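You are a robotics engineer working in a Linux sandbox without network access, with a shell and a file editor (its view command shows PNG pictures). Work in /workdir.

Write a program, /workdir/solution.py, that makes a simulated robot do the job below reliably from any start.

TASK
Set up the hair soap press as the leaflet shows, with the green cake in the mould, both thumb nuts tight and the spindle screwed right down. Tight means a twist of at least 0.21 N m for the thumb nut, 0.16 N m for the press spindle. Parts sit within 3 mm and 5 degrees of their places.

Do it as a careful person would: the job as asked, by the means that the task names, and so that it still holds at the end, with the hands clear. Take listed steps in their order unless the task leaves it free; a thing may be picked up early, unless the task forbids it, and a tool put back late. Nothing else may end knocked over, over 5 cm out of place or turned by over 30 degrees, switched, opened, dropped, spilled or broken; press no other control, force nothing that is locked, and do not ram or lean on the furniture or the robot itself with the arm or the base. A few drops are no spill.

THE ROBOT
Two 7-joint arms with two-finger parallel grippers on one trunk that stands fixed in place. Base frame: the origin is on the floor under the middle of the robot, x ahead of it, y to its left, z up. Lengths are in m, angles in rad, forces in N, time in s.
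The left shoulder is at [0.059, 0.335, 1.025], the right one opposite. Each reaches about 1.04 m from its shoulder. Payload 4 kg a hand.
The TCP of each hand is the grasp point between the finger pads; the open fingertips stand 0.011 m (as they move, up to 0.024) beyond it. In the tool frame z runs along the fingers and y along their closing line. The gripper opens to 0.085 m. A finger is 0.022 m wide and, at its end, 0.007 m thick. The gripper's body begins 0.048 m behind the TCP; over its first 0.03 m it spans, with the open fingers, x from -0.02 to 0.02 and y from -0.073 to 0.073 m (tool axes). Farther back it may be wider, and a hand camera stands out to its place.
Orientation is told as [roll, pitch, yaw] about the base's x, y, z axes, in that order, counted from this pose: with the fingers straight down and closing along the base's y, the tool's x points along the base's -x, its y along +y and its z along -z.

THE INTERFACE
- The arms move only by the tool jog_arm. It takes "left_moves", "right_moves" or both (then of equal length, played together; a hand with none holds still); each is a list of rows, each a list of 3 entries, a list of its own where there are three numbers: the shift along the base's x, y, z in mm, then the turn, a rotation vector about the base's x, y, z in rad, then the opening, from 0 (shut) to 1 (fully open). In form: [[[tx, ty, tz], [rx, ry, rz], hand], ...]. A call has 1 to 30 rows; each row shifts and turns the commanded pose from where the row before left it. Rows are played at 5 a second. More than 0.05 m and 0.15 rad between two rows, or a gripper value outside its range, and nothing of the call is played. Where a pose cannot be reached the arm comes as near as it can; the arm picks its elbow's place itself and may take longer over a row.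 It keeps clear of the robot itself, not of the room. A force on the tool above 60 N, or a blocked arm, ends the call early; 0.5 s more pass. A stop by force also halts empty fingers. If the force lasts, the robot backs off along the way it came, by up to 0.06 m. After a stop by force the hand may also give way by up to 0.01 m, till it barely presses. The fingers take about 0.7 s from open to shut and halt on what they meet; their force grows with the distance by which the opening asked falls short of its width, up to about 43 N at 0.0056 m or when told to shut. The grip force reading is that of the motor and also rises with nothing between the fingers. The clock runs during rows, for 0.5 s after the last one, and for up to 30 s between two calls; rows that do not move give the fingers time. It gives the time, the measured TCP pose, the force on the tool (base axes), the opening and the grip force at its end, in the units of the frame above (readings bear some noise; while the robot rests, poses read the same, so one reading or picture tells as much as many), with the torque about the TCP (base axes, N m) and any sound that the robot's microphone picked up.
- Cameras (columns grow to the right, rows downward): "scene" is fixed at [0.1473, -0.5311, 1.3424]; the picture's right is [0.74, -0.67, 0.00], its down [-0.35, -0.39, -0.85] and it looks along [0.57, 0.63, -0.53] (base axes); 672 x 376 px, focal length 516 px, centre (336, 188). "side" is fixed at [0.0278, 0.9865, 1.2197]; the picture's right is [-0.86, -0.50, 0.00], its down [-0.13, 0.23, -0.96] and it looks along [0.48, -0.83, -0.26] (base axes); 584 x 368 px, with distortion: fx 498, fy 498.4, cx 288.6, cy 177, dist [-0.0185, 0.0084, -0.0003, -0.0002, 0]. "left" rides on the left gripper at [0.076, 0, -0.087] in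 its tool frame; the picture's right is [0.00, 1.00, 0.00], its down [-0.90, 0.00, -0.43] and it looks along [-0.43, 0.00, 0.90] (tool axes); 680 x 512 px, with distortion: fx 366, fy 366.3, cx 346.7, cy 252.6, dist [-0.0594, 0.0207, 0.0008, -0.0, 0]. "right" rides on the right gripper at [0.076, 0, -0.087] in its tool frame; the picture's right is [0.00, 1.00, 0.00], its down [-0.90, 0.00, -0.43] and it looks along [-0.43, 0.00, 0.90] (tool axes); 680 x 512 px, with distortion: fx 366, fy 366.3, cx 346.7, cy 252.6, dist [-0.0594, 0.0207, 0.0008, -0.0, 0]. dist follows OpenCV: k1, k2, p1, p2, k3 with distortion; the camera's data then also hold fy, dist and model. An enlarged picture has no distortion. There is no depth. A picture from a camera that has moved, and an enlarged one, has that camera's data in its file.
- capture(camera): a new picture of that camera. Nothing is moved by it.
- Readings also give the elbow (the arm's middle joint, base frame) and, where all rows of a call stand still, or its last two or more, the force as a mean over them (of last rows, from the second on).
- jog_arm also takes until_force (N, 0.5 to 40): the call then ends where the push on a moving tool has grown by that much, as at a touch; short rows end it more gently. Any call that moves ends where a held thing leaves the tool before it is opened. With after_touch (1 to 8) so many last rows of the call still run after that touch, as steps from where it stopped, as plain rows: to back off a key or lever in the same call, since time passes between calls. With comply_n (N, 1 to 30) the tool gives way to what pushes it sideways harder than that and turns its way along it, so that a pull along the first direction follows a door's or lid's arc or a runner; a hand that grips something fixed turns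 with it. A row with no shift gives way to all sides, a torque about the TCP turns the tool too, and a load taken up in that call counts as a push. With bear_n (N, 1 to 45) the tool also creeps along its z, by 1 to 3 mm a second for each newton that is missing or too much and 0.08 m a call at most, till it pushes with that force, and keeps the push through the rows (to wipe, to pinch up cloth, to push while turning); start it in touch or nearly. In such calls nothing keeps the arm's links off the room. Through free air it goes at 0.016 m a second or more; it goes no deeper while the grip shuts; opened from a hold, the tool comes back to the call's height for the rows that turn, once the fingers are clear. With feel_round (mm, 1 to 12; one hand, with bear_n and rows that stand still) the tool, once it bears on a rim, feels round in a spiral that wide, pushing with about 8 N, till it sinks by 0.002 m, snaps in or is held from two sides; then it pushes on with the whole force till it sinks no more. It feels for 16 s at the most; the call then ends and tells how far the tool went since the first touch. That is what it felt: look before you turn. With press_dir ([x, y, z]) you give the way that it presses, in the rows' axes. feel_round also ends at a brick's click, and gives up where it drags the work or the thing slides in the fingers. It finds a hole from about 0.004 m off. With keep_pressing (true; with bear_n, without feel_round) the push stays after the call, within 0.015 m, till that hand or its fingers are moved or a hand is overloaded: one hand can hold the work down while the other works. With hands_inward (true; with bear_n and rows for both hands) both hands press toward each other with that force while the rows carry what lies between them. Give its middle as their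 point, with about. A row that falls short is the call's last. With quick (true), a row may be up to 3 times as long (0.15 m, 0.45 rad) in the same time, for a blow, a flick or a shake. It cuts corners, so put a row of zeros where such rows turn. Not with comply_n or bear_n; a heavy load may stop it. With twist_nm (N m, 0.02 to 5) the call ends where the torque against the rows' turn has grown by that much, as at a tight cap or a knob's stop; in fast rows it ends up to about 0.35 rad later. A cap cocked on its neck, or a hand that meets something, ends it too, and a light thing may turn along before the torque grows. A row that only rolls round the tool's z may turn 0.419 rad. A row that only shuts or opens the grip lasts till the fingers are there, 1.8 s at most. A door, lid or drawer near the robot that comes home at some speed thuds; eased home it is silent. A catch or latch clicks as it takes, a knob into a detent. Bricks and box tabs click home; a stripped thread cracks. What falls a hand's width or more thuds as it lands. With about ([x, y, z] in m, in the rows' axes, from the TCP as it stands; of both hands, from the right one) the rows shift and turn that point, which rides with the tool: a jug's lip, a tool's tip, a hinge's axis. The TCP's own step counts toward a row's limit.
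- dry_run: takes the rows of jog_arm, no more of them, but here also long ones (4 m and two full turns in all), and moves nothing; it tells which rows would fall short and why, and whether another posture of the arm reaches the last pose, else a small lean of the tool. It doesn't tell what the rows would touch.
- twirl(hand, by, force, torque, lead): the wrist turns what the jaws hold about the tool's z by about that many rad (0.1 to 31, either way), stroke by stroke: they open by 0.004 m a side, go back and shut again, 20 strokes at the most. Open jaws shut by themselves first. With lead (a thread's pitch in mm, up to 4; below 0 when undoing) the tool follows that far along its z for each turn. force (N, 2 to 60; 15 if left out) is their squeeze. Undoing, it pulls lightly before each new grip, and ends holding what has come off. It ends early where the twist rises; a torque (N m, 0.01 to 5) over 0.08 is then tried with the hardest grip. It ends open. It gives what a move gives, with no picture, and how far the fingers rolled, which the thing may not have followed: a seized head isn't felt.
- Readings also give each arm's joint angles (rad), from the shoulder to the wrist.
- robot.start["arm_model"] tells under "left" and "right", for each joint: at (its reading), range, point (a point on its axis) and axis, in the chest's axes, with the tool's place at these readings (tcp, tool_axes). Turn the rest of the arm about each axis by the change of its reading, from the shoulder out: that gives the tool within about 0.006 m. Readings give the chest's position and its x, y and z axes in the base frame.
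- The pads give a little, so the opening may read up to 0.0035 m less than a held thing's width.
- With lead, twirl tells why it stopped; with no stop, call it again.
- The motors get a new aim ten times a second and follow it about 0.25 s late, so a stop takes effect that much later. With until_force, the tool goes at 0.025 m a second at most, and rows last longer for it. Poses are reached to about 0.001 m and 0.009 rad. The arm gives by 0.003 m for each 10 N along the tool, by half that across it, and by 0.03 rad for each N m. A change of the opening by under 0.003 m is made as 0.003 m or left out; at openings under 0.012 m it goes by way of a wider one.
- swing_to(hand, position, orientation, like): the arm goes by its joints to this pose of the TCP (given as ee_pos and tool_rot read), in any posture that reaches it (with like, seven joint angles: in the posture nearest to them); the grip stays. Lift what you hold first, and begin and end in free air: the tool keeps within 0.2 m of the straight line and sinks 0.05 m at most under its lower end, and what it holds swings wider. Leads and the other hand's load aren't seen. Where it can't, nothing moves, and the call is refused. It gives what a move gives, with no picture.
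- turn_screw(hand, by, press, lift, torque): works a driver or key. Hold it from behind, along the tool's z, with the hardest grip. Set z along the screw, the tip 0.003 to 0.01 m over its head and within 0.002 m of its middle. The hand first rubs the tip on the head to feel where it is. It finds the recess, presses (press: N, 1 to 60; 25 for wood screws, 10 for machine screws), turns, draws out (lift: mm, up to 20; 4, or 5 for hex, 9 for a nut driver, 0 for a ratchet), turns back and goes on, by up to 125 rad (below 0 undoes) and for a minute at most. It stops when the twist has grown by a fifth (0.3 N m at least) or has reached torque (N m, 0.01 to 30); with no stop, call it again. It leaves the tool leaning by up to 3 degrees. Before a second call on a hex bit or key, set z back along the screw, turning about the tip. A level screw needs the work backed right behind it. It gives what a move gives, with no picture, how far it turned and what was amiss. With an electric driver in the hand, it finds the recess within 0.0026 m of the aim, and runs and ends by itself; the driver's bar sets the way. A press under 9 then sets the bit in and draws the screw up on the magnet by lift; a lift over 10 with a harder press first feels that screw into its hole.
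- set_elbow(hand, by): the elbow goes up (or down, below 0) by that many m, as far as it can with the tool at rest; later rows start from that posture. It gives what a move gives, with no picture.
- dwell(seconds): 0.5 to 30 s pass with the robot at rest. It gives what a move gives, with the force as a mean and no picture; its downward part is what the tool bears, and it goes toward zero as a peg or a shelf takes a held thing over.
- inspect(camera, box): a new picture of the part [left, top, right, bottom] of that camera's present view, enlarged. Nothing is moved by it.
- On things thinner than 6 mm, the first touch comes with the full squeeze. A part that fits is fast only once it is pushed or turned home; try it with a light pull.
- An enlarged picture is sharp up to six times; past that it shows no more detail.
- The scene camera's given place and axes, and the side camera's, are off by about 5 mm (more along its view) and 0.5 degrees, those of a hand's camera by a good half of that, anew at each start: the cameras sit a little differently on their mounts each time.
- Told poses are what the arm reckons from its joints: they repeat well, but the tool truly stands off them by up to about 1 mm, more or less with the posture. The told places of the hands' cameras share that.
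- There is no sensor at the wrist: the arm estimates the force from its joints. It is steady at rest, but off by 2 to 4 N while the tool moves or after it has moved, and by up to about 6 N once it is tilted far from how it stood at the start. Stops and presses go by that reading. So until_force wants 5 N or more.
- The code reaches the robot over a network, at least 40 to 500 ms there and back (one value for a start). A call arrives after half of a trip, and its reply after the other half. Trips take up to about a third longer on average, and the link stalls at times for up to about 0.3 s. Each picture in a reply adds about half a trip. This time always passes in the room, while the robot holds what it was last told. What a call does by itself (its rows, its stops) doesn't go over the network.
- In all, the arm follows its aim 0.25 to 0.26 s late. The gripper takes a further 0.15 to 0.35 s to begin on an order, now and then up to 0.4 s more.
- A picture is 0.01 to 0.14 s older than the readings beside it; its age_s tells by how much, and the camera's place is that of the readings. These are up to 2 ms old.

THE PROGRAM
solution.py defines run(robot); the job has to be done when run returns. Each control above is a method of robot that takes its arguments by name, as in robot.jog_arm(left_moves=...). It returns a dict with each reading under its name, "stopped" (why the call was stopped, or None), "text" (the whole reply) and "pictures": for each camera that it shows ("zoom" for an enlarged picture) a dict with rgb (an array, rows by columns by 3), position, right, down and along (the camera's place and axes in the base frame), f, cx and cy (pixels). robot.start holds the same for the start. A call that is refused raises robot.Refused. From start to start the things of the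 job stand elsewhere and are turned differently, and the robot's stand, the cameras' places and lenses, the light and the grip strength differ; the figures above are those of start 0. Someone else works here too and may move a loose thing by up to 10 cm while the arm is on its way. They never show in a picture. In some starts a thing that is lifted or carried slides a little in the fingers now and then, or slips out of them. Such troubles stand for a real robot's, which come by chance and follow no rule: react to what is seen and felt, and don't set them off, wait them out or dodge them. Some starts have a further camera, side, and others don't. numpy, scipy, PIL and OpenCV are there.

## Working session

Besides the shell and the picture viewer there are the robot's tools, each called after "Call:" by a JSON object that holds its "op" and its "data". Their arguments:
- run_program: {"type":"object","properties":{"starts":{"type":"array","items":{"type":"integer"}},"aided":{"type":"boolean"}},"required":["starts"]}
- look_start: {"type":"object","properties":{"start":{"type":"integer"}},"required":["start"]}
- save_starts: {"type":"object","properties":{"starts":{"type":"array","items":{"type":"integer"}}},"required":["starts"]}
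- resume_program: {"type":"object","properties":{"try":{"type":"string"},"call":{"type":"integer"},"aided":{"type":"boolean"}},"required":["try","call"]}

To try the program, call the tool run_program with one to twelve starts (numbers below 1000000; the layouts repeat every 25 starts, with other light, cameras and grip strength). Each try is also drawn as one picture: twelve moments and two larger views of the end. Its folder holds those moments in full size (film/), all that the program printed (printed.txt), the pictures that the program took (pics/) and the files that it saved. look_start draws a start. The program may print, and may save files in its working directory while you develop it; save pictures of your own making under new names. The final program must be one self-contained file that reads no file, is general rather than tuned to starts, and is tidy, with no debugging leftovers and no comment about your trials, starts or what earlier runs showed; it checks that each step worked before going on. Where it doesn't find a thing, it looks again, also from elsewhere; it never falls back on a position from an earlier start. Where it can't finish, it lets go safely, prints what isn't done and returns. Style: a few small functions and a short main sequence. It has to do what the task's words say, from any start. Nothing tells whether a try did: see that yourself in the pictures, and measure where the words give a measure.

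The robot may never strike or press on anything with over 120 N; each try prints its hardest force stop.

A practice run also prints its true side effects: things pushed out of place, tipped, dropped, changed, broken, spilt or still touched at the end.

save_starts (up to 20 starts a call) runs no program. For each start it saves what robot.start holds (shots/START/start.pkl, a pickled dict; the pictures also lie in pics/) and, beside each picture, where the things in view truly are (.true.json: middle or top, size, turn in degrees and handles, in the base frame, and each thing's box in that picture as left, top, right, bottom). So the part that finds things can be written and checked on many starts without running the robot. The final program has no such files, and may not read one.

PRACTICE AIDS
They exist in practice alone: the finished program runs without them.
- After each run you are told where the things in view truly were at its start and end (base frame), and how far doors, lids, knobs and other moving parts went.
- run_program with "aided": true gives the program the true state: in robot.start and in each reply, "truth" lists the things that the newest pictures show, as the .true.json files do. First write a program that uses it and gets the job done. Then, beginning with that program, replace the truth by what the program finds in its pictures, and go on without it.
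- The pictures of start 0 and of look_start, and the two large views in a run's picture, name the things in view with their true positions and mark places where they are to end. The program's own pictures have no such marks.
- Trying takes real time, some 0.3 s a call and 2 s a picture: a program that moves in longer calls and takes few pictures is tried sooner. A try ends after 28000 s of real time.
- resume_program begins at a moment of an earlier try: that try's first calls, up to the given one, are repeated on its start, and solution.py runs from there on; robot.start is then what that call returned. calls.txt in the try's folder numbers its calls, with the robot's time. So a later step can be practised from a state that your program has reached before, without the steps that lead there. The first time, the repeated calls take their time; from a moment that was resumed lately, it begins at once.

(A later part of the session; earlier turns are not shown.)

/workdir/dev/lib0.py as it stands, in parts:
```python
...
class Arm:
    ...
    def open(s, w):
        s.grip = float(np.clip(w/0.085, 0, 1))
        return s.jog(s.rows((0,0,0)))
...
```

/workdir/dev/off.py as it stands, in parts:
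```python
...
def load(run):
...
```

```bash
cd /workdir && cat src/c_vision.py
```

```text
# ---------------------------------------------------------------- seeing

def fingertip(opening):
    """How far the fingertips stand beyond the TCP."""
    return np.sqrt(0.0571 ** 2 - (opening / 2 - 0.0055) ** 2) - 0.0325


class View:
    """An enlarged picture from a hand camera, with the camera's pose as told and as corrected."""

    def __init__(self, picture, mount):
        axes = Rotation.from_matrix(np.column_stack([picture[k] for k in ("right", "down", "along")]))
        self.told = Pose(picture["position"], axes.as_matrix())
        self.camera = self.told @ mount
        self.f, self.centre = picture["f"], np.array([picture["cx"], picture["cy"]]) - 0.5
        self.rgb = cv2.GaussianBlur(picture["rgb"].astype(np.float32), (0, 0), 1.0)
        self.free = np.pad(np.ones(np.subtract(self.rgb.shape[:2], 6), np.uint8), 3)
        self.usual, self.fields = np.median(self.rgb[..., 1]), {}

    def project(self, points):
        local = self.camera.inv @ points
        depth = np.maximum(local[..., 2], 0.005)
        return self.centre + self.f * local[..., :2] / depth[..., None], depth

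    def aside(self, a, b):
        """How far apart two points are across the line of sight."""
        ray = a - self.camera.p
        return norm(np.cross(b - a, ray)) / norm(ray)

    def block_out(self, *corners):
        """Marks what a convex body hides."""
        pixels = np.clip(self.project(np.vstack(corners))[0], -2e4, 2e4).astype(np.int32)
        cv2.fillConvexPoly(self.free, cv2.convexHull(pixels), 0)

    def block_out_hand(self, tool, opening):
        inner, tip = opening / 2 - 0.4 * MM, fingertip(opening) + 0.5 * MM
        for s in (1, -1):
            self.block_out(tool @ grid((-0.0115, 0.0115), (s * inner, s * (inner + 0.009)), (tip - 0.04, tip)))
            self.block_out(tool @ grid((-0.014, 0.014), (s * inner, s * (inner + 0.016)), [tip - 0.038]),
                           tool @ grid((-0.02, 0.02), (s * 0.01, s * 0.075), [-0.062]))
        self.block_out(tool @ grid((-0.02, 0.02), (-0.07, 0.07), (-0.08, -0.055)))

    @staticmethod
    def sample(image, pixels):
        flat = pixels.reshape(-1, pixels.shape[-2], 2).astype(np.float32)
        return cv2.remap(image, flat, None, cv2.INTER_LINEAR).reshape(pixels.shape[:-1] + image.shape[2:])

    def field(self, blur):
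        """The direction of the picture's edges as a double angle, weak where there are none."""
        blur = round(np.clip(blur, 0.8, 14) ** 0.5 * 3) ** 2 / 9
        if blur not in self.fields:
            gx, gy = (cv2.Sobel(self.rgb, -1, *d) / 8 for d in ((1, 0), (0, 1)))
            tensor = np.stack([(gx * gx - gy * gy).sum(2), (2 * gx * gy).sum(2), (gx * gx + gy * gy).sum(2)], -1)
            tensor = cv2.GaussianBlur(tensor / np.sqrt(tensor[..., 2:] + 4), (0, 0), blur)
            self.fields[blur] = tensor[..., :2] / (tensor[..., 2:] + 4 / blur ** 0.5) * self.free[..., None]
        return self.fields[blur]

    def outline(self, shape, pose):
        """The shape's visible edge points, their pixels and depths, and the edges' normals in the picture."""
        points, tangents = shape.outline(pose.inv @ self.camera.p)
        pixels, depth = self.project(pose @ points)
        along = self.project(pose @ (points + 1e-4 * tangents))[0] - pixels
        return pose @ points, pixels, depth, along[:, ::-1] * (-1, 1) / (norm(along, axis=1, keepdims=True) + 1e-12)

    def agreement(self, shape, pose, shifts, slack):
        """For each shift of the pose: the summed agreement with the picture's edges, and the points seen."""
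        points, _, depth, normal = self.outline(shape, pose)
        pixels = self.project(points + shifts[:, None])[0]
        double = np.c_[normal[:, 0] ** 2 - normal[:, 1] ** 2, 2 * normal[:, 0] * normal[:, 1]].astype(np.float32)
        found = self.sample(self.field(slack * self.f / depth.mean()), pixels)
        return np.array([np.einsum("spk,pk->s", found, double), self.sample(self.free, pixels).sum(1)])

    def misses(self, shape, pose, reach):
        """The outline's points, the normals of the planes of sight through the edges near them, and their misses."""
        points, pixels, depth, normal = self.outline(shape, pose)
        span = np.clip(reach * self.f / depth.mean(), 2.5, 40)
        steps = np.arange(-span - 1, span + 1.1, 0.5)
        across = pixels[:, None] + steps[:, None] * normal[:, None]
        profile = sum(self.sample(self.rgb, across + a * normal[:, None, ::-1] * (-1, 1)) for a in (-2, 0, 2)) / 3
        slope = norm(profile[:, 2:] - profile[:, :-2], axis=2) * self.sample(self.free, across)[:, 1:-1]
        before, at, after, steps = slope[:, :-2], slope[:, 1:-1], slope[:, 2:], steps[2:-2]
        merit = ((at > before) & (at >= after) & (at > 2.5)) * np.sqrt(at) * np.exp(-(steps / span) ** 2)
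        best = np.arange(len(points)), merit.argmax(1)
        offset = steps[best[1]] + 0.25 * (before - after)[best] / np.minimum((before - 2 * at + after)[best], -1e-6)
        planes = np.c_[normal, -((normal * (pixels - self.centre)).sum(1) + offset) / self.f] @ self.camera.R.T
        good = (merit[best] > 0) & (self.sample(self.free, pixels) > 0)
        return points[good], planes[good], ((points - self.camera.p) * planes).sum(1)[good]


def agreement(views, shape, pose, shifts=np.zeros((1, 3)), slack=0.0):
    """From 0 to 1: how well the shape's edges lie on those in the pictures, for each shift of the pose."""
    total, seen = sum(view.agreement(shape, pose, shifts, slack) for view in views)
    return total / np.maximum(seen, 0.35 * len(shape.points))


def robust_step(jacobian, misses, scale, stiffness, moved=0.0):
    """The step that cancels most misses, against a spring that pulls back to where the fit began."""
    step = np.zeros(len(stiffness))
    for _ in range(4):
        weighted = jacobian.T / (1 + ((misses + jacobian @ step) / scale) ** 2)
        step = -np.linalg.solve(weighted @ jacobian + np.diag(stiffness), weighted @ misses + stiffness * moved)
    return step


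def refine(views, shape, pose, reach=3 * MM, firm=1e-4):
    """Draws the shape's edges onto those in the pictures; the firmer, the more it keeps its tilt."""
    stiffness, moved = np.array([0.02, 0.02, 0.02, firm, firm, 1e-5]), np.zeros(6)
    for reach in np.geomspace(reach, 0.4 * MM, 9):
        points, planes, misses = map(np.concatenate, zip(*(view.misses(shape, pose, reach) for view in views)))
        middle = pose @ shape.middle
        step = robust_step(np.c_[planes, np.cross(points - middle, planes)], misses, 0.3 * reach, stiffness, moved)
        pose, moved = shape.posed(middle + step[:3], turn(*step[3:]) @ pose.R), moved + step
    return pose


def refine_mount(finger_views, tool, base_views, base, mount):
    """The camera's mount that best explains both the fingers and the press base seen from several sides."""
    for reach in np.geomspace(2 * MM, 0.4 * MM, 8):
        jacobians, errors = [], []
        for view in finger_views + base_views:
            view.camera, near = view.told @ mount, view in finger_views
            points, planes, misses = view.misses(*((PADS, tool, reach / 2) if near else (BASE, base, reach)))
            by_mount = -np.c_[planes @ view.camera.R, np.cross(view.camera.inv @ points, planes @ view.camera.R)]
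            by_base = np.c_[planes, np.cross(points - base.p, planes)]
            jacobians.append(np.c_[2 * by_mount, 0 * by_base] if near else np.c_[by_mount, by_base])
            errors.append(2 * misses if near else misses)
        step = robust_step(np.vstack(jacobians), np.concatenate(errors), 0.3 * reach, np.full(12, 1e-5))
        mount, base = mount @ Pose(step[:3], turn(*step[3:6])), Pose(base.p + step[6:9], turn(*step[9:]) @ base.R)
    return mount, base


def tinted(views, shape, places):
    """For each place: how much of what the views show round it has the shape's colour."""
    hits = seen = 0
    for view in views:
        pixels = view.project(places[:, None] + circle(0.55 * shape.breadth, 0, count=6)[1:])[0]
        free = view.sample(view.free, pixels)
        hits = hits + (free * shape.tint(*view.sample(view.rgb, pixels).transpose(2, 0, 1), view.usual)).sum(1)
        seen = seen + free.sum(1)
    return hits / np.maximum(seen, 1)


def colour_weight(views, shape, middles):
    """Round parts have like outlines, so their scores take in their colour."""
    return 0.4 + 0.6 * tinted(views, shape, middles) if shape.tint and shape.block is None else np.ones(len(middles))


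def settle(views, shape, pose, reach=3 * MM):
    """The refined pose with its score; what stands nearly upright is taken to stand upright."""
    pose = refine(views, shape, pose, reach)
    if pose.tilt < shape.steady:
        upright = shape.posed(pose @ shape.middle, turn(*np.cross(pose.axis, UP)) @ pose.R)
        pose = refine(views, shape, upright, MM, firm=1e3)
    return (agreement(views, shape, pose) * colour_weight(views, shape, pose @ [shape.middle]))[0], pose


def best(fits):
    return max(fits, key=lambda fit: fit[0])


def locate(views, shape, middle, turns, spread, step, tries=6):
    """The best fit (score, pose) of the shape with its middle within `spread` (x, y, z) of a point."""
    shifts = grid(*(np.arange(-round(s / step), round(s / step) + 1) * step for s in spread))
    colour, guesses = colour_weight(views, shape, middle + shifts), []
    for R in turns:
        scores = agreement(views, shape, shape.posed(middle, R), shifts, 0.45 * step) * colour
        guesses.append((scores.max(), shape.posed(middle + shifts[scores.argmax()], R)))
    guesses.sort(key=lambda guess: -guess[0])
    return best(settle(views, shape, pose, step) for _, pose in guesses[:tries])


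def likely_places(views, shape, marks, places, count):
    """The places (on the bench) over which one of the marks (shape, pose) and the shape's colour show best."""
    def merit(some):
        edges = [agreement(views, mark, pose + some[0], some - some[0], 2 * MM) for mark, pose in marks]
        height = max(marks[0][1].p[2], marks[0][0].middle[2])
        return np.max(edges, axis=0) + (tinted(views, shape, some + UP * height) if shape.tint else 0)

    merits, found = np.concatenate([merit(some) for some in np.array_split(places, len(places) // 3000 + 1)]), []
    for _ in range(count):
        found.append(places[merits.argmax()])
        merits[norm(places - found[-1], axis=1) < 0.022] = -1
    return found
```

```bash
cd /workdir && cat src/d_arm.py src/e_plan.py
```

```text
# ---------------------------------------------------------------- the arms

WIDEST, HAND_LENGTH, WRIST_REACH = 0.085, 0.3095, 0.727
CAMERA = Pose((0.076, 0, -0.087), turn(y=-25.5 * DEG) @ turn(z=90 * DEG))


def skin(low, high, step):
    points = grid(*(np.linspace(a, b, int((b - a) / step) + 2) for a, b in zip(low, high)))
    return points[((points == low) | (points == high)).any(1)]


@lru_cache(None)
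def hand_points(opening):
    """Points on the outside of the hand, in the tool frame."""
    inner, tip = opening / 2 / MM, fingertip(opening) / MM
    half = np.vstack([skin((-11, inner, tip - 32), (11, inner + 7.5, tip), 4),
                      skin((-14, inner, -50), (14, inner + 22, tip - 32), 8),
                      skin((-20, 0, -90), (20, 73, -48), 8), skin((-55, 0, -125), (38, 38, -85), 10),
                      skin((38, 0, -125), (100, 17, -78), 10), skin((-45, 0, -175), (85, 45, -125), 20),
                      skin((-50, 0, -330), (50, 50, -175), 30)])
    return np.vstack([half, half * (1, -1, 1)]) * MM


class Arm:
    """One arm with its hand, its camera and the thing that it holds (at a pose in the tool frame)."""

    def __init__(self, robot, side):
        self.robot, self.side = robot, side
        self.sign = 1 if side == "left" else -1
        chest = Pose(robot.start["chest position"], np.transpose(robot.start["chest axes"]))
        self.shoulder = chest @ robot.start["arm_model"][side]["point"][1]
        self.mount, self.opening, self.held = Pose(), WIDEST, None
        self.read(robot.start)

    def read(self, reply):
        axes = Rotation.from_euler("xyz", reply[f"{self.side}_tool_rot"]).as_matrix() @ np.diag([-1.0, 1.0, -1.0])
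        self.tool = Pose(reply[f"{self.side}_ee_pos"], axes)
        self.width = reply[f"{self.side}_grip_width"]
        return reply

    def bearing(self, point):
        return np.arctan2(*(point - self.shoulder)[1::-1])

    def spare_reach(self, tool):
        return WRIST_REACH - norm(tool.p - HAND_LENGTH * tool.axis - self.shoulder)

    def unfold(self, tool):
        """Position, swing from straight down and twist from the outward bearing: in these terms paths are straight."""
        swing = np.cross(-UP, tool.axis) / np.sinc(np.arccos(np.clip(-tool.axis[2], -0.99, 1)) / np.pi)
        return np.r_[tool.p, swing[:2], wrap(Pose(R=turn(*-swing) @ tool.R).yaw - self.bearing(tool.p))]

    def between(self, start, end, step=0.035):
        a, b = self.unfold(start), self.unfold(end)
        count = int(max(norm((b - a)[:3]) / step, (norm((b - a)[3:5]) + abs(b - a)[5] + 2 * norm((b - a)[:2])) / 0.135))
        return [Pose(k[:3], turn(*k[3:5]) @ hand_axes(k[5] + self.bearing(k[:3]), 0))
                for k in np.linspace(a, b, count + 2)[1:]]

    def rows(self, poses, start=None):
        return [[((b.p - a.p) / MM).tolist(), rotation_between(a.R, b.R).tolist(), self.opening / WIDEST]
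                for a, b in zip([start or self.tool] + poses, poses)]

    def play(self, rows, **stops):
        """Plays the rows, and tells whether a touch or a twist stopped them."""
        for first in range(0, len(rows), 30):
            if self.read(self.robot.jog_arm(**{f"{self.side}_moves": rows[first:first + 30]}, **stops))["stopped"]:
                return True
        return False

    def move(self, *goals, step=0.035, **stops):
        poses = [pose for a, b in zip((self.tool,) + goals, goals) for pose in self.between(a, b, step)]
        return self.play(self.rows(poses + poses[-1:]), **stops)

    def grip(self, opening):
        self.opening = float(min(opening, WIDEST))
        self.play(self.rows([self.tool] * 2))

    def raised(self, tool, ceiling):
        """The pose lifted till the hand and its load are above the ceiling."""
        points = hand_points(0.04)
        if self.held:
            points = np.vstack([points, self.held.pose @ self.held.shape.points])
        return tool + UP * max(0.0, ceiling - (tool @ points)[:, 2].min())

    def travel(self, goal, ceiling):
        """Goes up above the ceiling, across, and down to the goal."""
        top, end = self.raised(self.tool, ceiling), self.raised(goal, ceiling)
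        if self.move(top, *(self.raised(pose, ceiling) for pose in self.between(top, end, 0.03)), goal):
            raise Trouble(f"the {self.side} arm was stopped on its way")

    def view(self, box):
        picture = self.robot.inspect(camera=self.side, box=[int(k) for k in box])["pictures"]["zoom"]
        return View(picture, self.mount)

    def look(self, point, radius, at_load=False):
        """An enlarged picture of what lies within the radius of the point."""
        x, y, z = (self.tool @ CAMERA @ self.mount).inv @ point
        centre = np.clip((345, 253) + 360 * np.array([x, y]) / z, (60, 45), (620, 467))
        half = max(45, 366 * radius / z) * np.array([4 / 3, 1])
        view = self.view([*np.maximum(centre - half, 0), *np.minimum(centre + half, (680, 512))])
        view.block_out_hand(self.tool, self.width)
        if self.held and not at_load:
            view.block_out(self.tool @ self.held.pose @ (1.05 * self.held.shape.points))
        return view

    def calibrate(self):
        """Finds how the camera sits on the hand, from how it shows the open fingers."""
        self.mount = Pose()
        views = [self.view(box) for box in ((110, 300, 290, 440), (410, 300, 590, 440))]
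        camera = views[0].camera
        score, seen = max((locate(views, PADS, self.tool @ PADS.middle + camera.axis * depth, [self.tool.R],
                                  (6 * MM,) * 3, 1.5 * MM) for depth in (-7 * MM, 0, 7 * MM)), key=lambda fit: fit[0])
        self.mount = camera.inv @ self.tool @ seen.inv @ camera
        return score > 0.7


def aimed(point, distance, heading, lean):
    """The tool pose whose camera looks at the point from that distance."""
    R = hand_axes(heading, lean)
    return Pose(point - R @ (CAMERA @ (UP * distance)), R)


# ---------------------------------------------------------------- choosing a grip

class Grip:
    """A way to hold a part, such that a point on the pads (across, back from the tip) is at (x, z) of the part."""

    def __init__(self, width, lean, pad, at, flipped=False, dislike=0.0):
        self.width, self.dislike = width * MM, dislike + lean / 50 + 0.5 * flipped
        R = hand_axes(0, lean * DEG)
        self.pose = Pose(np.array([at[0], 0, at[1]]) * MM - R @ (pad[0] * MM, 0, fingertip(self.width) - pad[1] * MM),
                         R @ turn(z=np.pi * flipped))


def flank_grips(width, lowest, leans=(0, 12, 24, 36, 48), **more):
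    """Grips on an upright flank, with the fingers' lower corner at the height `lowest`."""
    return [Grip(width, lean, (-11, 0), (11 * (lean / 45 - 1), lowest), **more) for lean in leans]


GRIPS = {
    DIE: flank_grips(49, 9.5), RING: flank_grips(58, 22), CAKE: flank_grips(45, 12), PISTON: flank_grips(22, 18.5),
    BRIDGE: flank_grips(32, 2.5), NUT: flank_grips(28, 2.5),
    SPINDLE: [grip for flipped in (False, True) for grip in
              flank_grips(42, 36, range(0, 91, 10), flipped=flipped)
              + [Grip(22, lean, (0, 5), (0, 20.5), flipped, 1.5) for lean in (80, 90)]],
}


def way_out(tool):
    """The direction nearest to straight up that runs between the fingers."""
    way = UP - tool.R[2, 1] * tool.R[:, 1]
    return way / norm(way)


def awkwardness(arm, tool, grip, things, ceiling):
    """How hard it is to bring the hand to this pose and away again; infinite where it cannot be done."""
    spare = min(arm.spare_reach(tool), arm.spare_reach(arm.raised(tool, ceiling)))
    twist = abs(arm.unfold(tool)[5])
    if spare < 0 or twist > 170 * DEG:
        return np.inf
    open_hand, way = tool @ hand_points(grip.width + 12 * MM), way_out(tool)
    shut = tool @ hand_points(grip.width)
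    if min(thing.gaps(shut).min() for thing in things) < 0.3 * MM:
        return np.inf
    swept = np.vstack([open_hand + way * lift for lift in (0.004, 0.03)])
    room = min(thing.gaps(swept).min() for thing in things)
    if room < 1 * MM:
        return np.inf
    return 3 * max(0, 1 - room / 0.006) + max(0, 1 - spare / 0.03) + (twist / 2.2) ** 2


def easiest(arm, pose, grip, spins, things, ceiling):
    """The (awkwardness, tool pose) of the best way round to use the grip on a part at this pose."""
    tools = [pose @ Pose(R=spin) @ grip.pose for spin in spins]
    return min(((awkwardness(arm, tool, grip, things, ceiling), tool) for tool in tools), key=lambda way: way[0])
```

```bash
cd /workdir && cat src/f_job.py dev/hooks.py dev/build.sh
```

```text
# ---------------------------------------------------------------- the bench

class Bench:
    """The robot's arms and what is known of the things before it."""

    def __init__(self, robot):
        self.robot = robot
        self.arms = [Arm(robot, side) for side in ("left", "right")]
        self.furniture, self.loose, self.press = [], [], []

    @property
    def things(self):
        return self.furniture + self.loose + self.press

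    @property
    def ceiling(self):
        return max(thing.middle[2] + thing.shape.height - thing.shape.middle[2]
                   for thing in self.loose + self.press) + 0.018

    def near(self, point, without=None):
        return [thing for thing in self.things if thing is not without and thing.gaps(point[None])[0] < 0.2]

    def use(self, arm):
        """Takes the other arm out of this one's way."""
        other = self.arms[arm is self.arms[0]]
        park = Pose((0.42, other.sign * 0.42, 1.07), hand_axes(0, 25 * DEG))
        if norm(other.tool.p - park.p) > 0.02:
            other.travel(park, self.ceiling)

    def overview(self):
        views = []
        for x, y, lean in ((0.45, 0.2, 45), (0.60, 0.17, 25.5)):
            for arm in self.arms:
                R = hand_axes(0, lean * DEG)
                arm.travel(Pose((x, arm.sign * y, 1.13) - R @ CAMERA.p, R), 0.93)
                if lean > 40 and not arm.calibrate():
                    print("calibration doubtful")
                view = arm.view((10, 8, 670, 504))
                view.block_out_hand(arm.tool, arm.width)
                views.append(view)
        return views

    def survey(self):
        views = self.overview()
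        board = locate(views, BOARD, np.array([0.78, 0, 0.75]), BOARD.turns, (0.06, 0.25, 0), 8 * MM)[1]
        board.p[2] = 0.745
        self.furniture = [Thing(BOARD, board), Thing(TABLE, Pose((0.94, 0, 0.715))),
                          Thing(LEAFLET, board @ Pose((0.065, 0, 0), turn(y=15 * DEG)) @ Pose((0.06, 0, 0)))]
        found = []
        for shape in (BASE, BRIDGE, DIE, PISTON, CAKE, RING, NUT, NUT, CARTON, BAR, STAND, SPINDLE):
            others = self.furniture[2:] + [thing for thing in found if thing.shape is not STAND]
            places = likely_places(views, shape, board, others, 3)
            if shape is SPINDLE:
                fits = [locate(views, shape, p + UP * 0.032, shape.turns, (0.012, 0.012, 0.024), 6 * MM) for p in places]
            else:
                fits = [locate(views, shape, p + shape.middle - UP * 4 * MM, shape.turns, (0.012, 0.012, 0.004), 4 * MM, 3)
                        for p in places]
            score, pose = max(fits, key=lambda fit: fit[0])
            found.append(Thing(shape, pose))
            log("survey", found[-1], score)
        self.press, self.loose = found[:1], found[1:]

    def close_views(self, arm, point, radius, heading=None):
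        self.use(arm)
        heading, views = arm.bearing(point) if heading is None else heading, []
        for aside, lean in ((12, 52), (-8, 28)):
            tool = aimed(point, max(0.25, 2.6 * radius), heading + arm.sign * aside * DEG, lean * DEG)
            arm.travel(arm.raised(tool, self.ceiling), self.ceiling)
            views.append(arm.look(point, radius))
        return views

    def measure(self, arm, thing):
        """Looks closely at a loose thing and corrects its pose."""
        shape = thing.shape
        views = self.close_views(arm, thing.middle, shape.radius + 0.02)
        score, thing.pose = locate(views, shape, thing.middle, shape.turns, (0.012, 0.012, 0.008), 4 * MM)
        log("measure", thing, score)
        if score < 0.3:
            raise Trouble(f"the {shape.name} is not where it was")

    def measure_press(self, arm, heading=None):
        base = self.press[0]
        views = self.close_views(arm, base.pose @ (0, 0, 0.05), 0.105, heading)
        score, pose = settle(views, BASE, base.pose, 4 * MM)
        log("base", Thing(BASE, pose), score)
        shift = pose @ base.pose.inv
        for thing in self.press:
            thing.pose = shift @ thing.pose
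        return views

    def plan(self, arms, part, seat):
        """The easiest (arm, grip, tool pose at the part, tool pose at its seat)."""
        spins = yaws(2 if part.shape is BRIDGE else 36, 2 * np.pi)
        here, there, ways = self.near(part.middle, part), self.near(seat.p, part), []
        for arm in arms:
            for grip in GRIPS[part.shape]:
                taking, take = easiest(arm, part.pose, grip, spins, here, self.ceiling)
                if taking < np.inf:
                    putting, put = easiest(arm, seat, grip, spins, there, self.ceiling + part.shape.height / 2)
                    ways.append((taking + putting + grip.dislike, arm, grip, take, put))
        cost, *way = min(ways + [(np.inf,)], key=lambda way: way[0])
        if cost == np.inf:
            raise Trouble(f"no grip reaches both the {part.shape.name} and its place")
        note(f"plan {part.shape.name} cost {cost:.2f} {way[0].side} width {way[1].width} lean {(np.pi-way[1].pose.tilt)/DEG:.0f}", way[0].unfold(way[2])[3:] / DEG, way[0].unfold(way[3])[3:] / DEG)
        return way

    def pick(self, part, seat):
        arm = self.plan(self.arms, part, seat)[0]
        self.use(arm)
        arm.grip(WIDEST)
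        self.measure(arm, part)
        arm, grip, take, put = self.plan([arm], part, seat)
        above = take + way_out(take) * 0.035
        arm.opening = grip.width + 12 * MM
        arm.travel(above, self.ceiling)
        score, pose = settle([arm.look(part.middle, part.shape.radius + 0.01)], part.shape, part.pose, 2 * MM)
        log("again", Thing(part.shape, pose), score)
        if arm.move(take, step=0.005, until_force=7):
            raise Trouble(f"the hand met something on its way to the {part.shape.name}")
        arm.grip(0)
        note("width", arm.width, "tool error", (arm.tool.p - take.p) / MM)
        arm.held = Thing(part.shape, grip.pose.inv @ Pose(R=(part.pose.inv @ take @ grip.pose.inv).R.T))
        self.loose.remove(part)
        arm.move(above, step=0.012)
        return arm, grip, put

    def measure_load(self, arm):
        held = arm.held
        view = arm.look(arm.tool @ held.middle, held.shape.radius + 0.008, at_load=True)
        pose = refine([view], held.shape, arm.tool @ held.pose, 2 * MM)
        seen = Thing(held.shape, arm.tool.inv @ pose)
        note("load %.2f" % agreement([view], held.shape, pose)[0], "shift", (seen.middle - held.middle) / MM, "tilt", np.cross(held.pose.axis, seen.pose.axis) / DEG, "width", arm.width)
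        show(view, Thing(held.shape, pose))
        return seen

    def put(self, arm, grip, seat_of, entry):
        shape = arm.held.shape
        self.measure_load(arm)
        views = self.measure_press(arm)
        for thing in self.press[1:]:
            score, pose = settle(views, thing.shape, thing.pose, 2 * MM)
            log("  on press", Thing(thing.shape, pose), score, self.press[0])
            if score > 0.3:
                thing.pose = pose
        seat = seat_of()
        spins = yaws(2 if shape is BRIDGE else 36, 2 * np.pi)
        put = easiest(arm, seat, grip, spins, self.near(seat.p), self.ceiling)[1]
        hover = put + UP * (entry + 6 * MM)
        arm.travel(hover, self.ceiling)
        arm.move(hover)
        self.measure_load(arm)
        view = arm.look(self.press[0].pose @ (0, 0, 0.04), 0.11)
        score, pose = settle([view], BASE, self.press[0].pose, 2 * MM)
        log("  base at hover", Thing(BASE, pose), score, self.press[0])
        show(view, Thing(BASE, pose))
        stopped = arm.move(put + -UP * 1.5 * MM, step=0.002, until_force=6)
        note("put", stopped, (arm.tool.p - put.p) / MM, force(arm))
        return put

    def release(self, arm):
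        part = Thing(arm.held.shape, arm.tool @ arm.held.pose)
        arm.grip(arm.width + 12 * MM)
        arm.held = None
        arm.move(arm.tool + UP * 0.04, step=0.012)
        self.press.append(part)
        return part


def run(robot):
    bench = Bench(robot)
    start_log(bench)
    bench.survey()
    base = bench.press[0]
    def on(shape, z, x=0):
        return lambda: Pose([t for t in bench.press if t.shape is shape][0].pose @ (x * MM, 0, z * MM), base.pose.R)
    for shape, seat, entry, drop in ((DIE, on(BASE, 10), 4, 0), (RING, on(DIE, 8), 10, 0), (CAKE, on(RING, 33.5), 10.5, 23.5), (PISTON, on(RING, 32), 12, 0), (BRIDGE, on(BASE, 86), 22, 0)):
        part = [t for t in bench.loose if t.shape is shape][0]
        arm, grip, put = bench.pick(part, seat())
        bench.put(arm, grip, seat, entry * MM)
        part = bench.release(arm)
        part.pose = part.pose + -UP * drop * MM
        views = bench.measure_press(arm)
        score, part.pose = locate(views, shape, part.middle, [part.pose.R], (0.004, 0.004, 0.006), 2 * MM)
        log("SEATED", part, score, base)
        show(views[0], part)
    end_log(bench)


# ---------------------------------------------------------------- dev hooks
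import pickle
np.set_printoptions(precision=2, suppress=True, linewidth=200)
DEV = dict(truth={}, n=0, replies={})
def note(*a):
    print(*a)
def log(tag, thing, score=0, rel=None):
    s = ""
    c = thing.pose @ (UP * thing.shape.height / 2)
    T = [t for t in DEV["truth"].get(thing.shape.name, [])]
    if T:
        t = min(T, key=lambda t: norm(c - t["centre"]))
        s = " err %s tilt %d" % (np.round((c - t["centre"]) / MM, 1), t["tilt"])
    if rel is not None:
        s += " rel %s yaw %.2f" % (np.round((rel.pose.inv @ thing.pose.p) / MM, 1), (rel.pose.inv @ thing.pose).yaw / DEG)
    print(tag, thing.shape.name, "%.2f" % score, np.round(c / MM).astype(int), "tilt %.1f" % (thing.pose.tilt / DEG) + s)
def force(arm):
    r = DEV["replies"]["last"]
    return np.array(r[arm.side + "_force"]), np.array(r[arm.side + "_torque"])
def show(view, *things):
    im = np.clip(view.rgb * (0.6 + 0.4 * view.free[..., None]), 0, 255).astype(np.uint8)
    for t in things:
        for a in view.outline(t.shape, t.pose)[1]:
            cv2.circle(im, tuple(int(k) for k in np.clip(np.round(a * 16), -1e6, 1e6)), 18, (255, 0, 255), -1, cv2.LINE_AA, 4)
    cv2.imwrite("v%03d.jpg" % DEV["n"], im[..., ::-1]); DEV["n"] += 1
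class Spy:
    def __init__(self, robot):
        self._r = robot; self.start = robot.start; self.Refused = robot.Refused; self.calls = 0; self._note(robot.start)
    def _note(self, r):
        if "left_force" in r: DEV["replies"]["last"] = r
        new = {}
        for t in r.get("truth", []):
            if "centre" in t: new.setdefault(t["name"], []).append(t)
        DEV["truth"].update(new)
    def __getattr__(self, name):
        f = getattr(self._r, name)
        def call(**k):
            r = f(**k); self.calls += 1; self._note(r)
            if r.get("stopped") and DEV.get("verbose", 1): print("   [stop %d]" % self.calls, str(r["stopped"])[:150])
            for line in r["text"].split("\n"):
                if any(w in line.lower() for w in ("sound", "heard", "short", "click", "thud", "crack")) and name != "dry_run": print("   [%d %s]" % (self.calls, name), line[:200])
            return r
        return call
def start_log(bench):
    bench.robot = Spy(bench.robot)
    for a in bench.arms: a.robot = bench.robot
def end_log(bench, name="state"):
    print("calls", bench.robot.calls, "time", DEV["replies"]["last"]["time"])
    enc = lambda ts: [(t.shape.name, t.pose.p, t.pose.R) for t in ts]
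    pickle.dump(dict(f=enc(bench.furniture), l=enc(bench.loose), p=enc(bench.press), arms=[(a.shoulder, a.mount.p, a.mount.R, a.opening) for a in bench.arms]), open(name + ".pkl", "wb"))
def resumed(robot, path):
    st = pickle.load(open(path, "rb"))
    if "arm_model" not in robot.start:
        robot.start["arm_model"] = {s: {"point": [0, a[0] - robot.start["chest position"]]} for s, a in zip(("left", "right"), st["arms"])}
    bench = Bench(robot); start_log(bench)
    S = {s.name: s for s in globals().values() if isinstance(s, Shape)}
    dec = lambda ts: [Thing(S[n], Pose(p, R)) for n, p, R in ts]
    bench.furniture, bench.loose, bench.press = dec(st["f"]), dec(st["l"]), dec(st["p"])
    for a, s in zip(bench.arms, st["arms"]): a.mount = Pose(s[1], s[2]); a.opening = s[3]
    return bench
#!/bin/bash
cd /workdir; cat src/[a-z]_*.py "$@" > solution.py; python3 -c "import ast;ast.parse(open('solution.py').read())" && wc -l solution.py
```

View /workdir/start0/pics/000_scene.png

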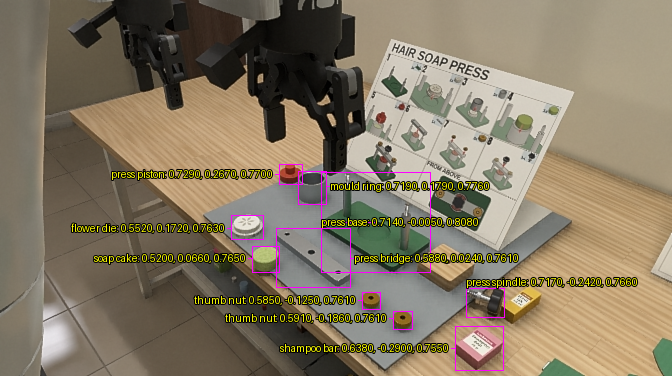

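```bash
cd /workdir && ls runs runs/009_start* | head -80; cat dev/x1.py dev/t7.py dev/off.py; cat shots/0/*scene*.true.json shots/0/pics/*scene*.true.json 2>/dev/null | head -c 3500
```

```text
runs:
002_start0
003_start0
004_start3
005_start3
006_start0
006_start4
007_start8
008_start1
008_start11
008_start12
008_start3
008_start4
008_start5
008_start6
008_start9
009_start8
010_start8
011_start8
012_start8
013_start8
014_start8

runs/009_start8:
calls.txt
film
film.png
pics
printed.txt
solution.py
state.pkl
v000.jpg
v001.jpg
v002.jpg
v003.jpg
v004.jpg
v005.jpg
v006.jpg
v007.jpg
v008.jpg
v009.jpg
v010.jpg
v011.jpg
v012.jpg
v013.jpg
v014.jpg
v015.jpg
v016.jpg
v017.jpg
v018.jpg
v019.jpg
def truth_of(bench, arm, name):
    r = bench.robot.capture(camera=arm.side)
    return [(t["foot_top_z"][0], t["yaw"]) for t in r["truth"] if name in t["name"] and t["centre"][0] < 0.7 and t["centre"][2] > 0.8]
def run(robot):
    DEV["verbose"] = 0
    bench = resumed(robot, "/workdir/runs/012_start8/state.pkl")
    base = bench.press[0]
    seat = lambda: base.pose @ Pose((-0.07, 0, 0.1))
    if seat().p[0] > 0.7: seat = lambda: base.pose @ Pose((0.07, 0, 0.1))
    part = [t for t in bench.loose if t.shape is NUT][0]
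    GRIPS[NUT] = GRIPS[NUT][:1]
    arm, grip, put = bench.pick(part, seat())
    put = bench.put(arm, grip, seat, 8 * MM)
    print(truth_of(bench, arm, "nut"))
    for k in range(4):
        r = arm.read(bench.robot.twirl(hand=arm.side, by=31, lead=1.25, torque=0.1))
        print(r["text"].split("\n")[-2:], truth_of(bench, arm, "nut"), arm.tool.p, r["time"])
        if r["stopped"] or "twist" in r["text"]: break
    arm.opening = 0.036
    end_log(bench)
    arm.grip(0)
    R = lambda a: [[[0, 0, 0], [0, 0, a * DEG], 0]] + [[[0, 0, 0], [0, 0, 0], 0]] * 2
    for a in [8, 8, 8, 8] + [-4] * 20:
        arm.play(R(a)); print(a, "tz %.2f" % force(arm)[1][2], truth_of(bench, arm, "nut")[0][1], end=" | ")
from off import *
import json
ims=[]
for n,w in ((13,0.0488),(19,0.0),(40,0.0217),(46,0.0319)):
    pass
print(sorted(glob.glob('/workdir/runs/009_start8/pics/*'))[:12])
import pickle,time,glob
exec(''.join(open(f).read() for f in sorted(glob.glob('/workdir/src/[abc]_*.py'))))
np.set_printoptions(precision=4, suppress=True, linewidth=170)
from vis0 import save
def load(run):
    d=pickle.load(open(f'/workdir/runs/{run}/data.pkl','rb'))
    for e in d['data']:
        p=e['pic']; p['rgb']=cv2.imdecode(p['rgb'],1)
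        if 'dist' in p:
            K=np.array([[p['f'],0,p['cx']-.5],[0,p['fy'],p['cy']-.5],[0,0,1]]); K2=K.copy(); K2[1,1]=p['f']
            p['rgb']=cv2.undistort(p['rgb'],K,np.array(p['dist']),None,K2)
    d['mount']={}; d['cal']={}
    for side in ('left','right'):
        E=[e for e in d['data'] if e['tag']=='finger' and e['side']==side]
        if not E: d['mount'][side]=Pose(); continue
        V=[View(e['pic'],Pose()) for e in E]; tool=Pose(E[0]['p'],E[0]['R']); cam=V[0].camera
        sc,seen=max((locate(V,PADS,tool@PADS.middle+cam.axis*dz,[tool.R],(6*MM,)*3,1.5*MM) for dz in (-.007,0,.007)),key=lambda f:f[0])
        d['mount'][side]=cam.inv@tool@seen.inv@cam; d['cal'][side]=sc
    return d
def view(d,e):
    v=View(e['pic'],d['mount'][e['side']]); v.block_out_hand(Pose(e['p'],e['R']),e['w']); return v
def draw(v,shape,pose,im=None):
    if im is None: im=np.clip(v.rgb*(0.6+0.4*v.free[...,None]),0,255).astype(np.uint8)
    for a in v.outline(shape,pose)[1]: cv2.circle(im,tuple(int(k) for k in np.clip(np.round(a*16),-1e6,1e6)),18,(255,0,255),-1,cv2.LINE_AA,4)
    return im
RUNS=[f'008_start{s}' for s in (1,3,4,5,6,9,11,12)]+['007_start8','006_start0']
SH=[BASE,DIE,RING,CAKE,PISTON,BRIDGE,NUT,SPINDLE]
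{"time_s": 0.0, "things": [{"name": "press base", "centre": [0.714, -0.005, 0.808], "size": [0.184, 0.11, 0.108], "yaw": -88.0, "tilt": 0, "foot_top_z": [0.754, 0.862], "box": [321, 172, 430, 272]}, {"name": "flower die", "centre": [0.552, 0.172, 0.763], "size": [0.059, 0.059, 0.018], "yaw": 88.0, "tilt": 0, "foot_top_z": [0.754, 0.772], "box": [231, 215, 263, 239]}, {"name": "mould ring", "centre": [0.719, 0.179, 0.776], "size": [0.058, 0.058, 0.044], "yaw": -90.0, "tilt": 0, "foot_top_z": [0.754, 0.798], "box": [298, 171, 326, 204]}, {"name": "soap cake", "centre": [0.52, 0.066, 0.765], "size": [0.045, 0.045, 0.022], "yaw": -153.0, "tilt": 0, "foot_top_z": [0.754, 0.776], "box": [252, 246, 279, 272]}, {"name": "press piston", "centre": [0.729, 0.267, 0.77], "size": [0.049, 0.049, 0.032], "yaw": -54.0, "tilt": 0, "foot_top_z": [0.754, 0.786], "box": [279, 164, 302, 184]}, {"name": "press bridge", "centre": [0.588, 0.024, 0.761], "size": [0.172, 0.032, 0.014], "yaw": -90.0, "tilt": 0, "foot_top_z": [0.754, 0.768], "box": [276, 228, 350, 287]}, {"name": "thumb nut", "centre": [0.585, -0.125, 0.761], "size": [0.028, 0.028, 0.014], "yaw": -5.0, "tilt": 0, "foot_top_z": [0.754, 0.768], "box": [362, 292, 380, 309]}, {"name": "thumb nut", "centre": [0.591, -0.186, 0.761], "size": [0.028, 0.028, 0.014], "yaw": 134.0, "tilt": 0, "foot_top_z": [0.754, 0.768], "box": [393, 311, 412, 329]}, {"name": "press spindle", "centre": [0.717, -0.242, 0.766], "size": [0.042, 0.042, 0.054], "yaw": -162.0, "tilt": 90, "foot_top_z": [0.744, 0.789], "box": [466, 288, 504, 317]}, {"name": "shampoo bar", "centre": [0.638, -0.29, 0.755], "size": [0.04, 0.056, 0.02], "yaw": -94.0, "tilt": 0, "foot_top_z": [0.745, 0.765], "box": [455, 326, 503, 370]}]}
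```

```bash
cd /workdir && cat runs/009_start8/printed.txt | cut -c1-200; head -30 runs/009_start8/calls.txt | cut -c1-200; tail -3 runs/009_start8/calls.txt | cut -c1-200
```

```text
survey press base 0.59 [719 -66 807] tilt 0.0 err [ 0.7 -0.6 -1.4] tilt 0
survey press bridge 0.88 [566 -90 760] tilt 0.0 err [ 0.7 -1.2 -1.2] tilt 0
survey flower die 0.77 [649  79 762] tilt 0.0 err [ 1.  -0.7 -1.4] tilt 0
survey press piston 0.69 [762 162 768] tilt 0.0 err [ 1.7 -0.2 -2.4] tilt 0
survey soap cake 0.65 [617 191 758] tilt 17.2 err [ 1.2 -1.  -3.3] tilt 16
survey mould ring 0.66 [790  62 774] tilt 5.5 err [ 0.2 -2.  -1.7] tilt 0
survey thumb nut 0.83 [ 556 -231  760] tilt 9.7 err [-0.5 -2.5 -1.1] tilt 0
survey thumb nut 0.75 [ 581 -318  760] tilt 0.0 err [ 0.1 -1.  -0.7] tilt 0
survey hair oil carton 0.62 [ 759 -387  754] tilt 0.0 err [ 0.5 -2.1 -2.2] tilt 0
survey shampoo bar 0.77 [ 639 -392  753] tilt 0.0 err [ 0.7 -1.7 -2.1] tilt 0
survey parts stand 0.48 [ 726 -258  766] tilt 0.0 err [-0.5 -1.4  0.3] tilt 0
survey press spindle 0.66 [ 727 -259  787] tilt 0.0 err [-0.1 -1.6 -0.8] tilt 0
plan flower die cost 0.24 right width 0.049 lean 12 [  6.59 -10.03  -1.58] [  5.05 -10.88   2.85]
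measure flower die 0.65 [648  78 763] tilt 0.0 err [ 0.1 -1.8  0. ] tilt 0
plan flower die cost 0.24 right width 0.049 lean 12 [  6.48 -10.1   -2.18] [  5.05 -10.88   2.85]
again flower die 0.57 [648  79 762] tilt 0.0 err [-0.  -0.9 -0.6] tilt 0
width 0.0488 tool error [-0.26 -0.1   0.51]
load 0.65 shift [ 0.28 -0.56  1.19] tilt [-0.08 -0.26 -0.02] width 0.0488
base press base 0.62 [718 -67 807] tilt 0.0 err [ 0.1 -1.5 -0.6] tilt 0
load 0.75 shift [ 0.63 -0.04  1.11] tilt [ 0.01 -0.29  0.  ] width 0.0488
  base at hover press base 0.73 [718 -66 807] tilt 0.0 err [-0.3 -0.6 -0.7] tilt 0 rel [-0.3  1.  -0.1] yaw -0.13
   [stop 35] stopped in row 7 (right hand): the force on the tool changed by as much as was asked; the commanded pose now lies on the row's line, as far along as t
put True [-0.15  0.18  3.37] (array([-0.8,  0.1, -0.4]), array([ 0.09, -0.11,  0.12]))
base press base 0.41 [718 -66 808] tilt 0.0 err [-0.1 -1.3 -0.3] tilt 0
SEATED flower die 0.77 [718 -67 773] tilt 0.0 err [-0.6 -2.3  0.6] tilt 0 rel [ 0.4 -1.1  9.8] yaw -147.49
plan mould ring cost 0.48 left width 0.058 lean 24 [-13.23 -18.46  -1.77] [-13.82 -19.62  -3.73]
measure mould ring 0.80 [791  64 775] tilt 0.0 err [ 1.2  0.2 -0.7] tilt 0
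plan mould ring cost 0.48 left width 0.058 lean 24 [ -9.2  -22.16  -2.22] [-13.82 -19.62  -3.73]
again mould ring 0.00 [792  62 775] tilt 6.4 err [ 74.6 -21.8  -0.8] tilt 0
width 0.0 tool error [-0.13 -0.18  0.21]
load 0.04 shift [ 1.36  0.11 -2.93] tilt [-2.15  2.13 -0.96] width 0.0
base press base 0.26 [719 -65 807] tilt 0.0 err [ 1.5  0.3 -0.9] tilt 0
  on press flower die 0.75 [720 -66 772] tilt 0.0 err [ 0.6 -0.6  0. ] tilt 0 rel [ 0.1 -0.8  9.8] yaw -147.97
load 0.58 shift [-7.96 -0.8  15.94] tilt [-2.2   4.49 -0.98] width 0.0
  base at hover press base 0.27 [719 -65 807] tilt 0.0 err [ 1.   0.4 -1.2] tilt 0 rel [-0.4  0.2 -0.3] yaw 0.22
put False [-0.06 -0.36 -1.17] (array([-2.2, -0.1, -0.2]), array([ 0.01, -0.36, -0.02]))
base press base 0.44 [719 -65 808] tilt 0.0 err [ 1.   0.1 -0.4] tilt 0
SEATED mould ring 0.49 [718 -65 781] tilt 3.6 err [   1.2 -148.7    4.7] tilt 0 rel [ 0.3 -0.7  5. ] yaw 28.77
plan soap cake cost 0.48 left width 0.045 lean 24 [-24.05 -21.77  -1.72] [-13.75 -19.67  -3.68]
measure soap cake 0.71 [617 192 760] tilt 15.5 err [ 0.6 -0.3 -1. ] tilt 16
plan soap cake cost 0.48 left width 0.045 lean 24 [-19.75 -24.78   4.65] [-13.75 -19.67  -3.68]
again soap cake 0.72 [617 192 760] tilt 15.9 err [ 0.8 -0.2 -0.9] tilt 16
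width 0.0431 tool error [ 0.15 -0.36  0.6 ]
load 0.68 shift [-0.39 -0.54  0.35] tilt [-1.35 -1.49 -0.6 ] width 0.0431
base press base 0.37 [719 -65 808] tilt 0.0 err [0.7 0.5 0.1] tilt 0
  on press flower die 0.72 [720 -66 772] tilt 0.0 err [ 0.8 -0.6  0. ] tilt 0 rel [ 1.  -1.1  8.8] yaw -149.52
  on press mould ring 0.51 [718 -65 767] tilt 0.0 err [   0.6 -148.8   -8.6] tilt 0 rel [-1.2 -0.2 -8.8] yaw 36.58
load 0.71 shift [ 0.4  -0.1   0.35] tilt [-1.09 -1.73 -0.48] width 0.0431
  base at hover press base 0.26 [719 -65 807] tilt 0.0 err [ 1.   0.3 -0.8] tilt 0 rel [ 0.3 -0.2 -0.9] yaw 0.20
put False [ 1.   -0.39  2.53] (array([-2.1,  2.4,  3.1]), array([ 0.13, -0.39, -0.13]))
base press base 0.43 [719 -65 808] tilt 0.0 err [ 0.8  0.1 -0.3] tilt 0
SEATED soap cake 0.52 [718 -65 776] tilt 4.7 err [  0.2   0.2 -16.3] tilt 0 rel [ 0.2 -0.3 11.7] yaw 57.88
plan press piston cost 0.48 left width 0.022 lean 24 [ -5.69 -23.32   0.18] [-13.76 -19.67  -3.65]
measure press piston 0.72 [761 162 769] tilt 0.0 err [ 0.8  0.3 -1. ] tilt 0
plan press piston cost 0.48 left width 0.022 lean 24 [ -6.14 -23.2   -0.96] [-13.76 -19.67  -3.65]
again press piston 0.58 [761 162 769] tilt 0.0 err [ 1.   0.2 -0.8] tilt 0
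width 0.0217 tool error [-0.43 -0.38 -0.43]
load 0.66 shift [ 0.33 -0.05 -0.27] tilt [0.47 1.35 0.21] width 0.0217
base press base 0.26 [719 -65 808] tilt 0.0 err [ 0.8  0.2 -0.5] tilt 0
  on press flower die 0.34 [720 -66 771] tilt 3.8 err [ 1.1  0.2 -0.7] tilt 0 rel [ 0.8 -0.7  8.7] yaw -149.22
  on press mould ring 0.65 [720 -66 766] tilt 8.9 err [   3.  -149.6   -9.8] tilt 0 rel [ 4.2 -2.2 -9.2] yaw 37.25
  on press soap cake 0.23 [717 -63 780] tilt 6.7 err [ -1.1   1.6 -12.1] tilt 0 rel [-0.7  1.9 16. ] yaw 58.82
load 0.72 shift [ 0.79 -0.43 -1.1 ] tilt [0.52 0.35 0.23] width 0.0217
  base at hover press base 0.27 [719 -65 807] tilt 0.0 err [ 1.   0.5 -1. ] tilt 0 rel [ 0.1  0.2 -0.6] yaw -0.10
   [stop 114] stopped in row 5 (left hand): the force on the tool changed by as much as was asked; the commanded pose now lies on the row's line, as far along as th
put True [ 2.66 -1.55 25.71] (array([-3. , -0.1,  1.1]), array([ 0.15, -0.34,  0.16]))
base press base 0.38 [719 -65 807] tilt 0.0 err [ 1.   0.1 -0.9] tilt 0
SEATED press piston 0.74 [722 -67 817] tilt 0.0 err [ 1.3 -0.5 -1.8] tilt 0 rel [ 3.1 -1.9 48.5] yaw 88.96
plan press bridge cost 0.53 right width 0.032 lean 12 [12.    0.34 66.24] [  1.08 -11.95 -17.01]
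measure press bridge 0.92 [565 -91 761] tilt 0.0 err [-0.2 -2.1 -0.2] tilt 0
plan press bridge cost 0.53 right width 0.032 lean 12 [12.    0.34 66.3 ] [  1.08 -11.95 -17.01]
again press bridge 0.90 [564 -92 760] tilt 4.1 err [-1.2 -2.7 -0.9] tilt 0
width 0.0319 tool error [ 0.25 -0.43  0.16]
load 0.75 shift [-0.43 -1.24  0.8 ] tilt [ 1.97 -0.95  0.42] width 0.0319
base press base 0.23 [718 -67 809] tilt 0.0 err [-0.2 -2.   1. ] tilt 0
  on press flower die 0.00 [719 -68 773] tilt 3.8 err [ 0.  -2.   0.8] tilt 0 rel [ 0.8 -0.7  8.7] yaw -149.22
  on press mould ring 0.00 [719 -68 768] tilt 8.9 err [   1.9 -151.8   -8.4] tilt 0 rel [ 4.2 -2.2 -9.2] yaw 37.25
  on press soap cake 0.00 [717 -67 777] tilt 4.7 err [ -1.8  -0.9 -15. ] tilt 0 rel [ 0.2 -0.3 11.7] yaw 57.88
  on press press piston 0.00 [721 -69 819] tilt 0.0 err [ 0.  -2.6  0. ] tilt 0 rel [ 3.1 -1.9 48.5] yaw 88.96
load 0.73 shift [ 0.33 -0.37  1.9 ] tilt [ 0.84 -0.13  0.18] width 0.0319
  base at hover press base 0.16 [719 -62 807] tilt 3.6 err [ 0.9  2.7 -1.1] tilt 0 rel [ 0.4  1.4 -2. ] yaw -0.43
put False [ 0.25  0.88 -1.76] (array([-1.2,  0. , -0.6]), array([ 0.05, -0.12,  0.15]))
base press base 0.14 [718 -66 807] tilt 0.0 err [ 0.3 -1.3 -0.6] tilt 0
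SEATED press bridge 0.79 [719 -67 845] tilt 4.4 err [-0.  -2.3 -0.7] tilt 0 rel [ 0.6 -1.6 84.7] yaw -0.19
calls 147 time 301.0
1 6.8 s jog_arm
2 8.0 s jog_arm
3 8.3 s inspect
4 8.7 s inspect
5 9.4 s inspect
6 16.2 s jog_arm
7 17.8 s jog_arm
8 18.1 s inspect
9 18.4 s inspect
10 19.1 s inspect
11 21.8 s jog_arm
12 22.0 s inspect
13 24.4 s jog_arm
14 24.7 s inspect
15 54.1 s jog_arm
16 55.2 s jog_arm
17 59.5 s jog_arm
18 59.8 s inspect
19 63.0 s jog_arm
20 63.2 s inspect
21 67.3 s jog_arm
22 67.6 s inspect
23 70.1 s jog_arm
24 72.2 s jog_arm
25 73.7 s jog_arm
26 73.9 s inspect
27 78.3 s jog_arm
28 78.6 s inspect
29 81.7 s jog_arm
30 82.0 s inspect
145 297.9 s inspect
146 301.0 s jog_arm
147 301.2 s inspect
```

```bash
cd /workdir && python3 - <<'E'
import json,glob,pickle,numpy as np
for s in range(13):
    seen={}
    for f in glob.glob(f'shots/{s}/**/*.true.json',recursive=True):
        for t in json.load(open(f))['things']:
            seen[(t['name'],tuple(t['centre']))]=t
    print(s,' | '.join('%s %d,%d y%d t%d'%(k[0].split()[-1],k[1][0]*1000,k[1][1]*1000,t['yaw'],t['tilt']) for k,t in sorted(seen.items()) if any(w in k[0] for w in ('base','spindle','stand','carton','bar','bridge'))))
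st=pickle.load(open('shots/0/start.pkl','rb'))
for s in ('left','right'): print(s,st['arm_model'][s]['range'],st['arm_model'][s]['at'])
E
```

```text
0 base 714,-5 y-88 t0 | bridge 588,24 y-90 t0 | spindle 717,-242 y-162 t90 | bar 638,-290 y-94 t0
1 base 714,-29 y-86 t0 | bridge 590,-37 y-86 t0 | spindle 692,-184 y76 t65 | bar 638,-340 y-94 t0
2 carton 758,-285 y-94 t0 | stand 739,-145 y-92 t0 | base 740,11 y78 t0 | bridge 624,30 y85 t0 | spindle 677,-194 y-175 t90 | bar 638,-290 y-94 t0
3 carton 758,-291 y-84 t0 | stand 724,-160 y-91 t0 | base 706,20 y-91 t0 | bridge 548,16 y-85 t0 | spindle 747,-258 y-75 t66 | bar 638,-290 y-94 t0
4 carton 758,-185 y-94 t0 | stand 742,-43 y-89 t0 | base 718,137 y-89 t0 | bridge 594,134 y-89 t0 | spindle 737,-111 y-22 t90 | bar 638,-190 y-94 t0
5 base 707,88 y-88 t0 | bridge 529,33 y-96 t0 | spindle 754,-161 y-46 t90 | bar 638,-240 y-94 t0
6 carton 758,-335 y-94 t0 | stand 728,-207 y-90 t0 | base 708,-27 y-90 t0 | bridge 551,-18 y89 t0 | spindle 665,-197 y-31 t66 | bar 638,-340 y-94 t0
7 stand 719,-155 y-91 t0 | base 702,25 y-91 t0 | bridge 577,28 y-91 t0 | spindle 657,-135 y86 t90 | bar 638,-290 y-94 t0
8 base 718,-65 y-175 t0 | bridge 565,-89 y-88 t0 | spindle 727,-257 y-92 t0
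9 base 730,88 y-87 t0 | bridge 593,19 y-90 t0 | spindle 812,-199 y53 t90 | bar 638,-290 y-94 t0
10 carton 758,-385 y-94 t0 | stand 738,-246 y-90 t0 | base 745,-81 y111 t0 | bridge 563,-112 y-89 t0 | spindle 738,-246 y-90 t0 | bar 638,-390 y-94 t0
11 stand 746,-137 y-92 t0 | base 732,44 y-92 t0 | bridge 541,3 y-94 t0 | spindle 769,-250 y-94 t66 | bar 638,-290 y-94 t0
12 carton 758,-385 y-94 t0 | stand 746,-249 y-88 t0 | base 735,-97 y-14 t0 | bridge 595,-74 y-88 t0 | spindle 746,-249 y-88 t0 | bar 638,-390 y-94 t0
left [[-3.05433, 3.05433], [-2.19911, 2.19911], [-3.05433, 3.05433], [0.03491, 2.53073], [-3.05433, 3.05433], [-2.04204, 2.04204], [-3.05433, 3.05433]] [-0.27122, 0.37699, -0.98995, 1.51215, 0.31678, 1.42297, 2.40768]
right [[-3.05433, 3.05433], [-2.19911, 2.19911], [-3.05433, 3.05433], [0.03491, 2.53073], [-3.05433, 3.05433], [-2.04204, 2.04204], [-3.05433, 3.05433]] [-0.10838, 0.28117, -0.71227, 1.40761, 0.18274, 1.51966, 2.54853]
```

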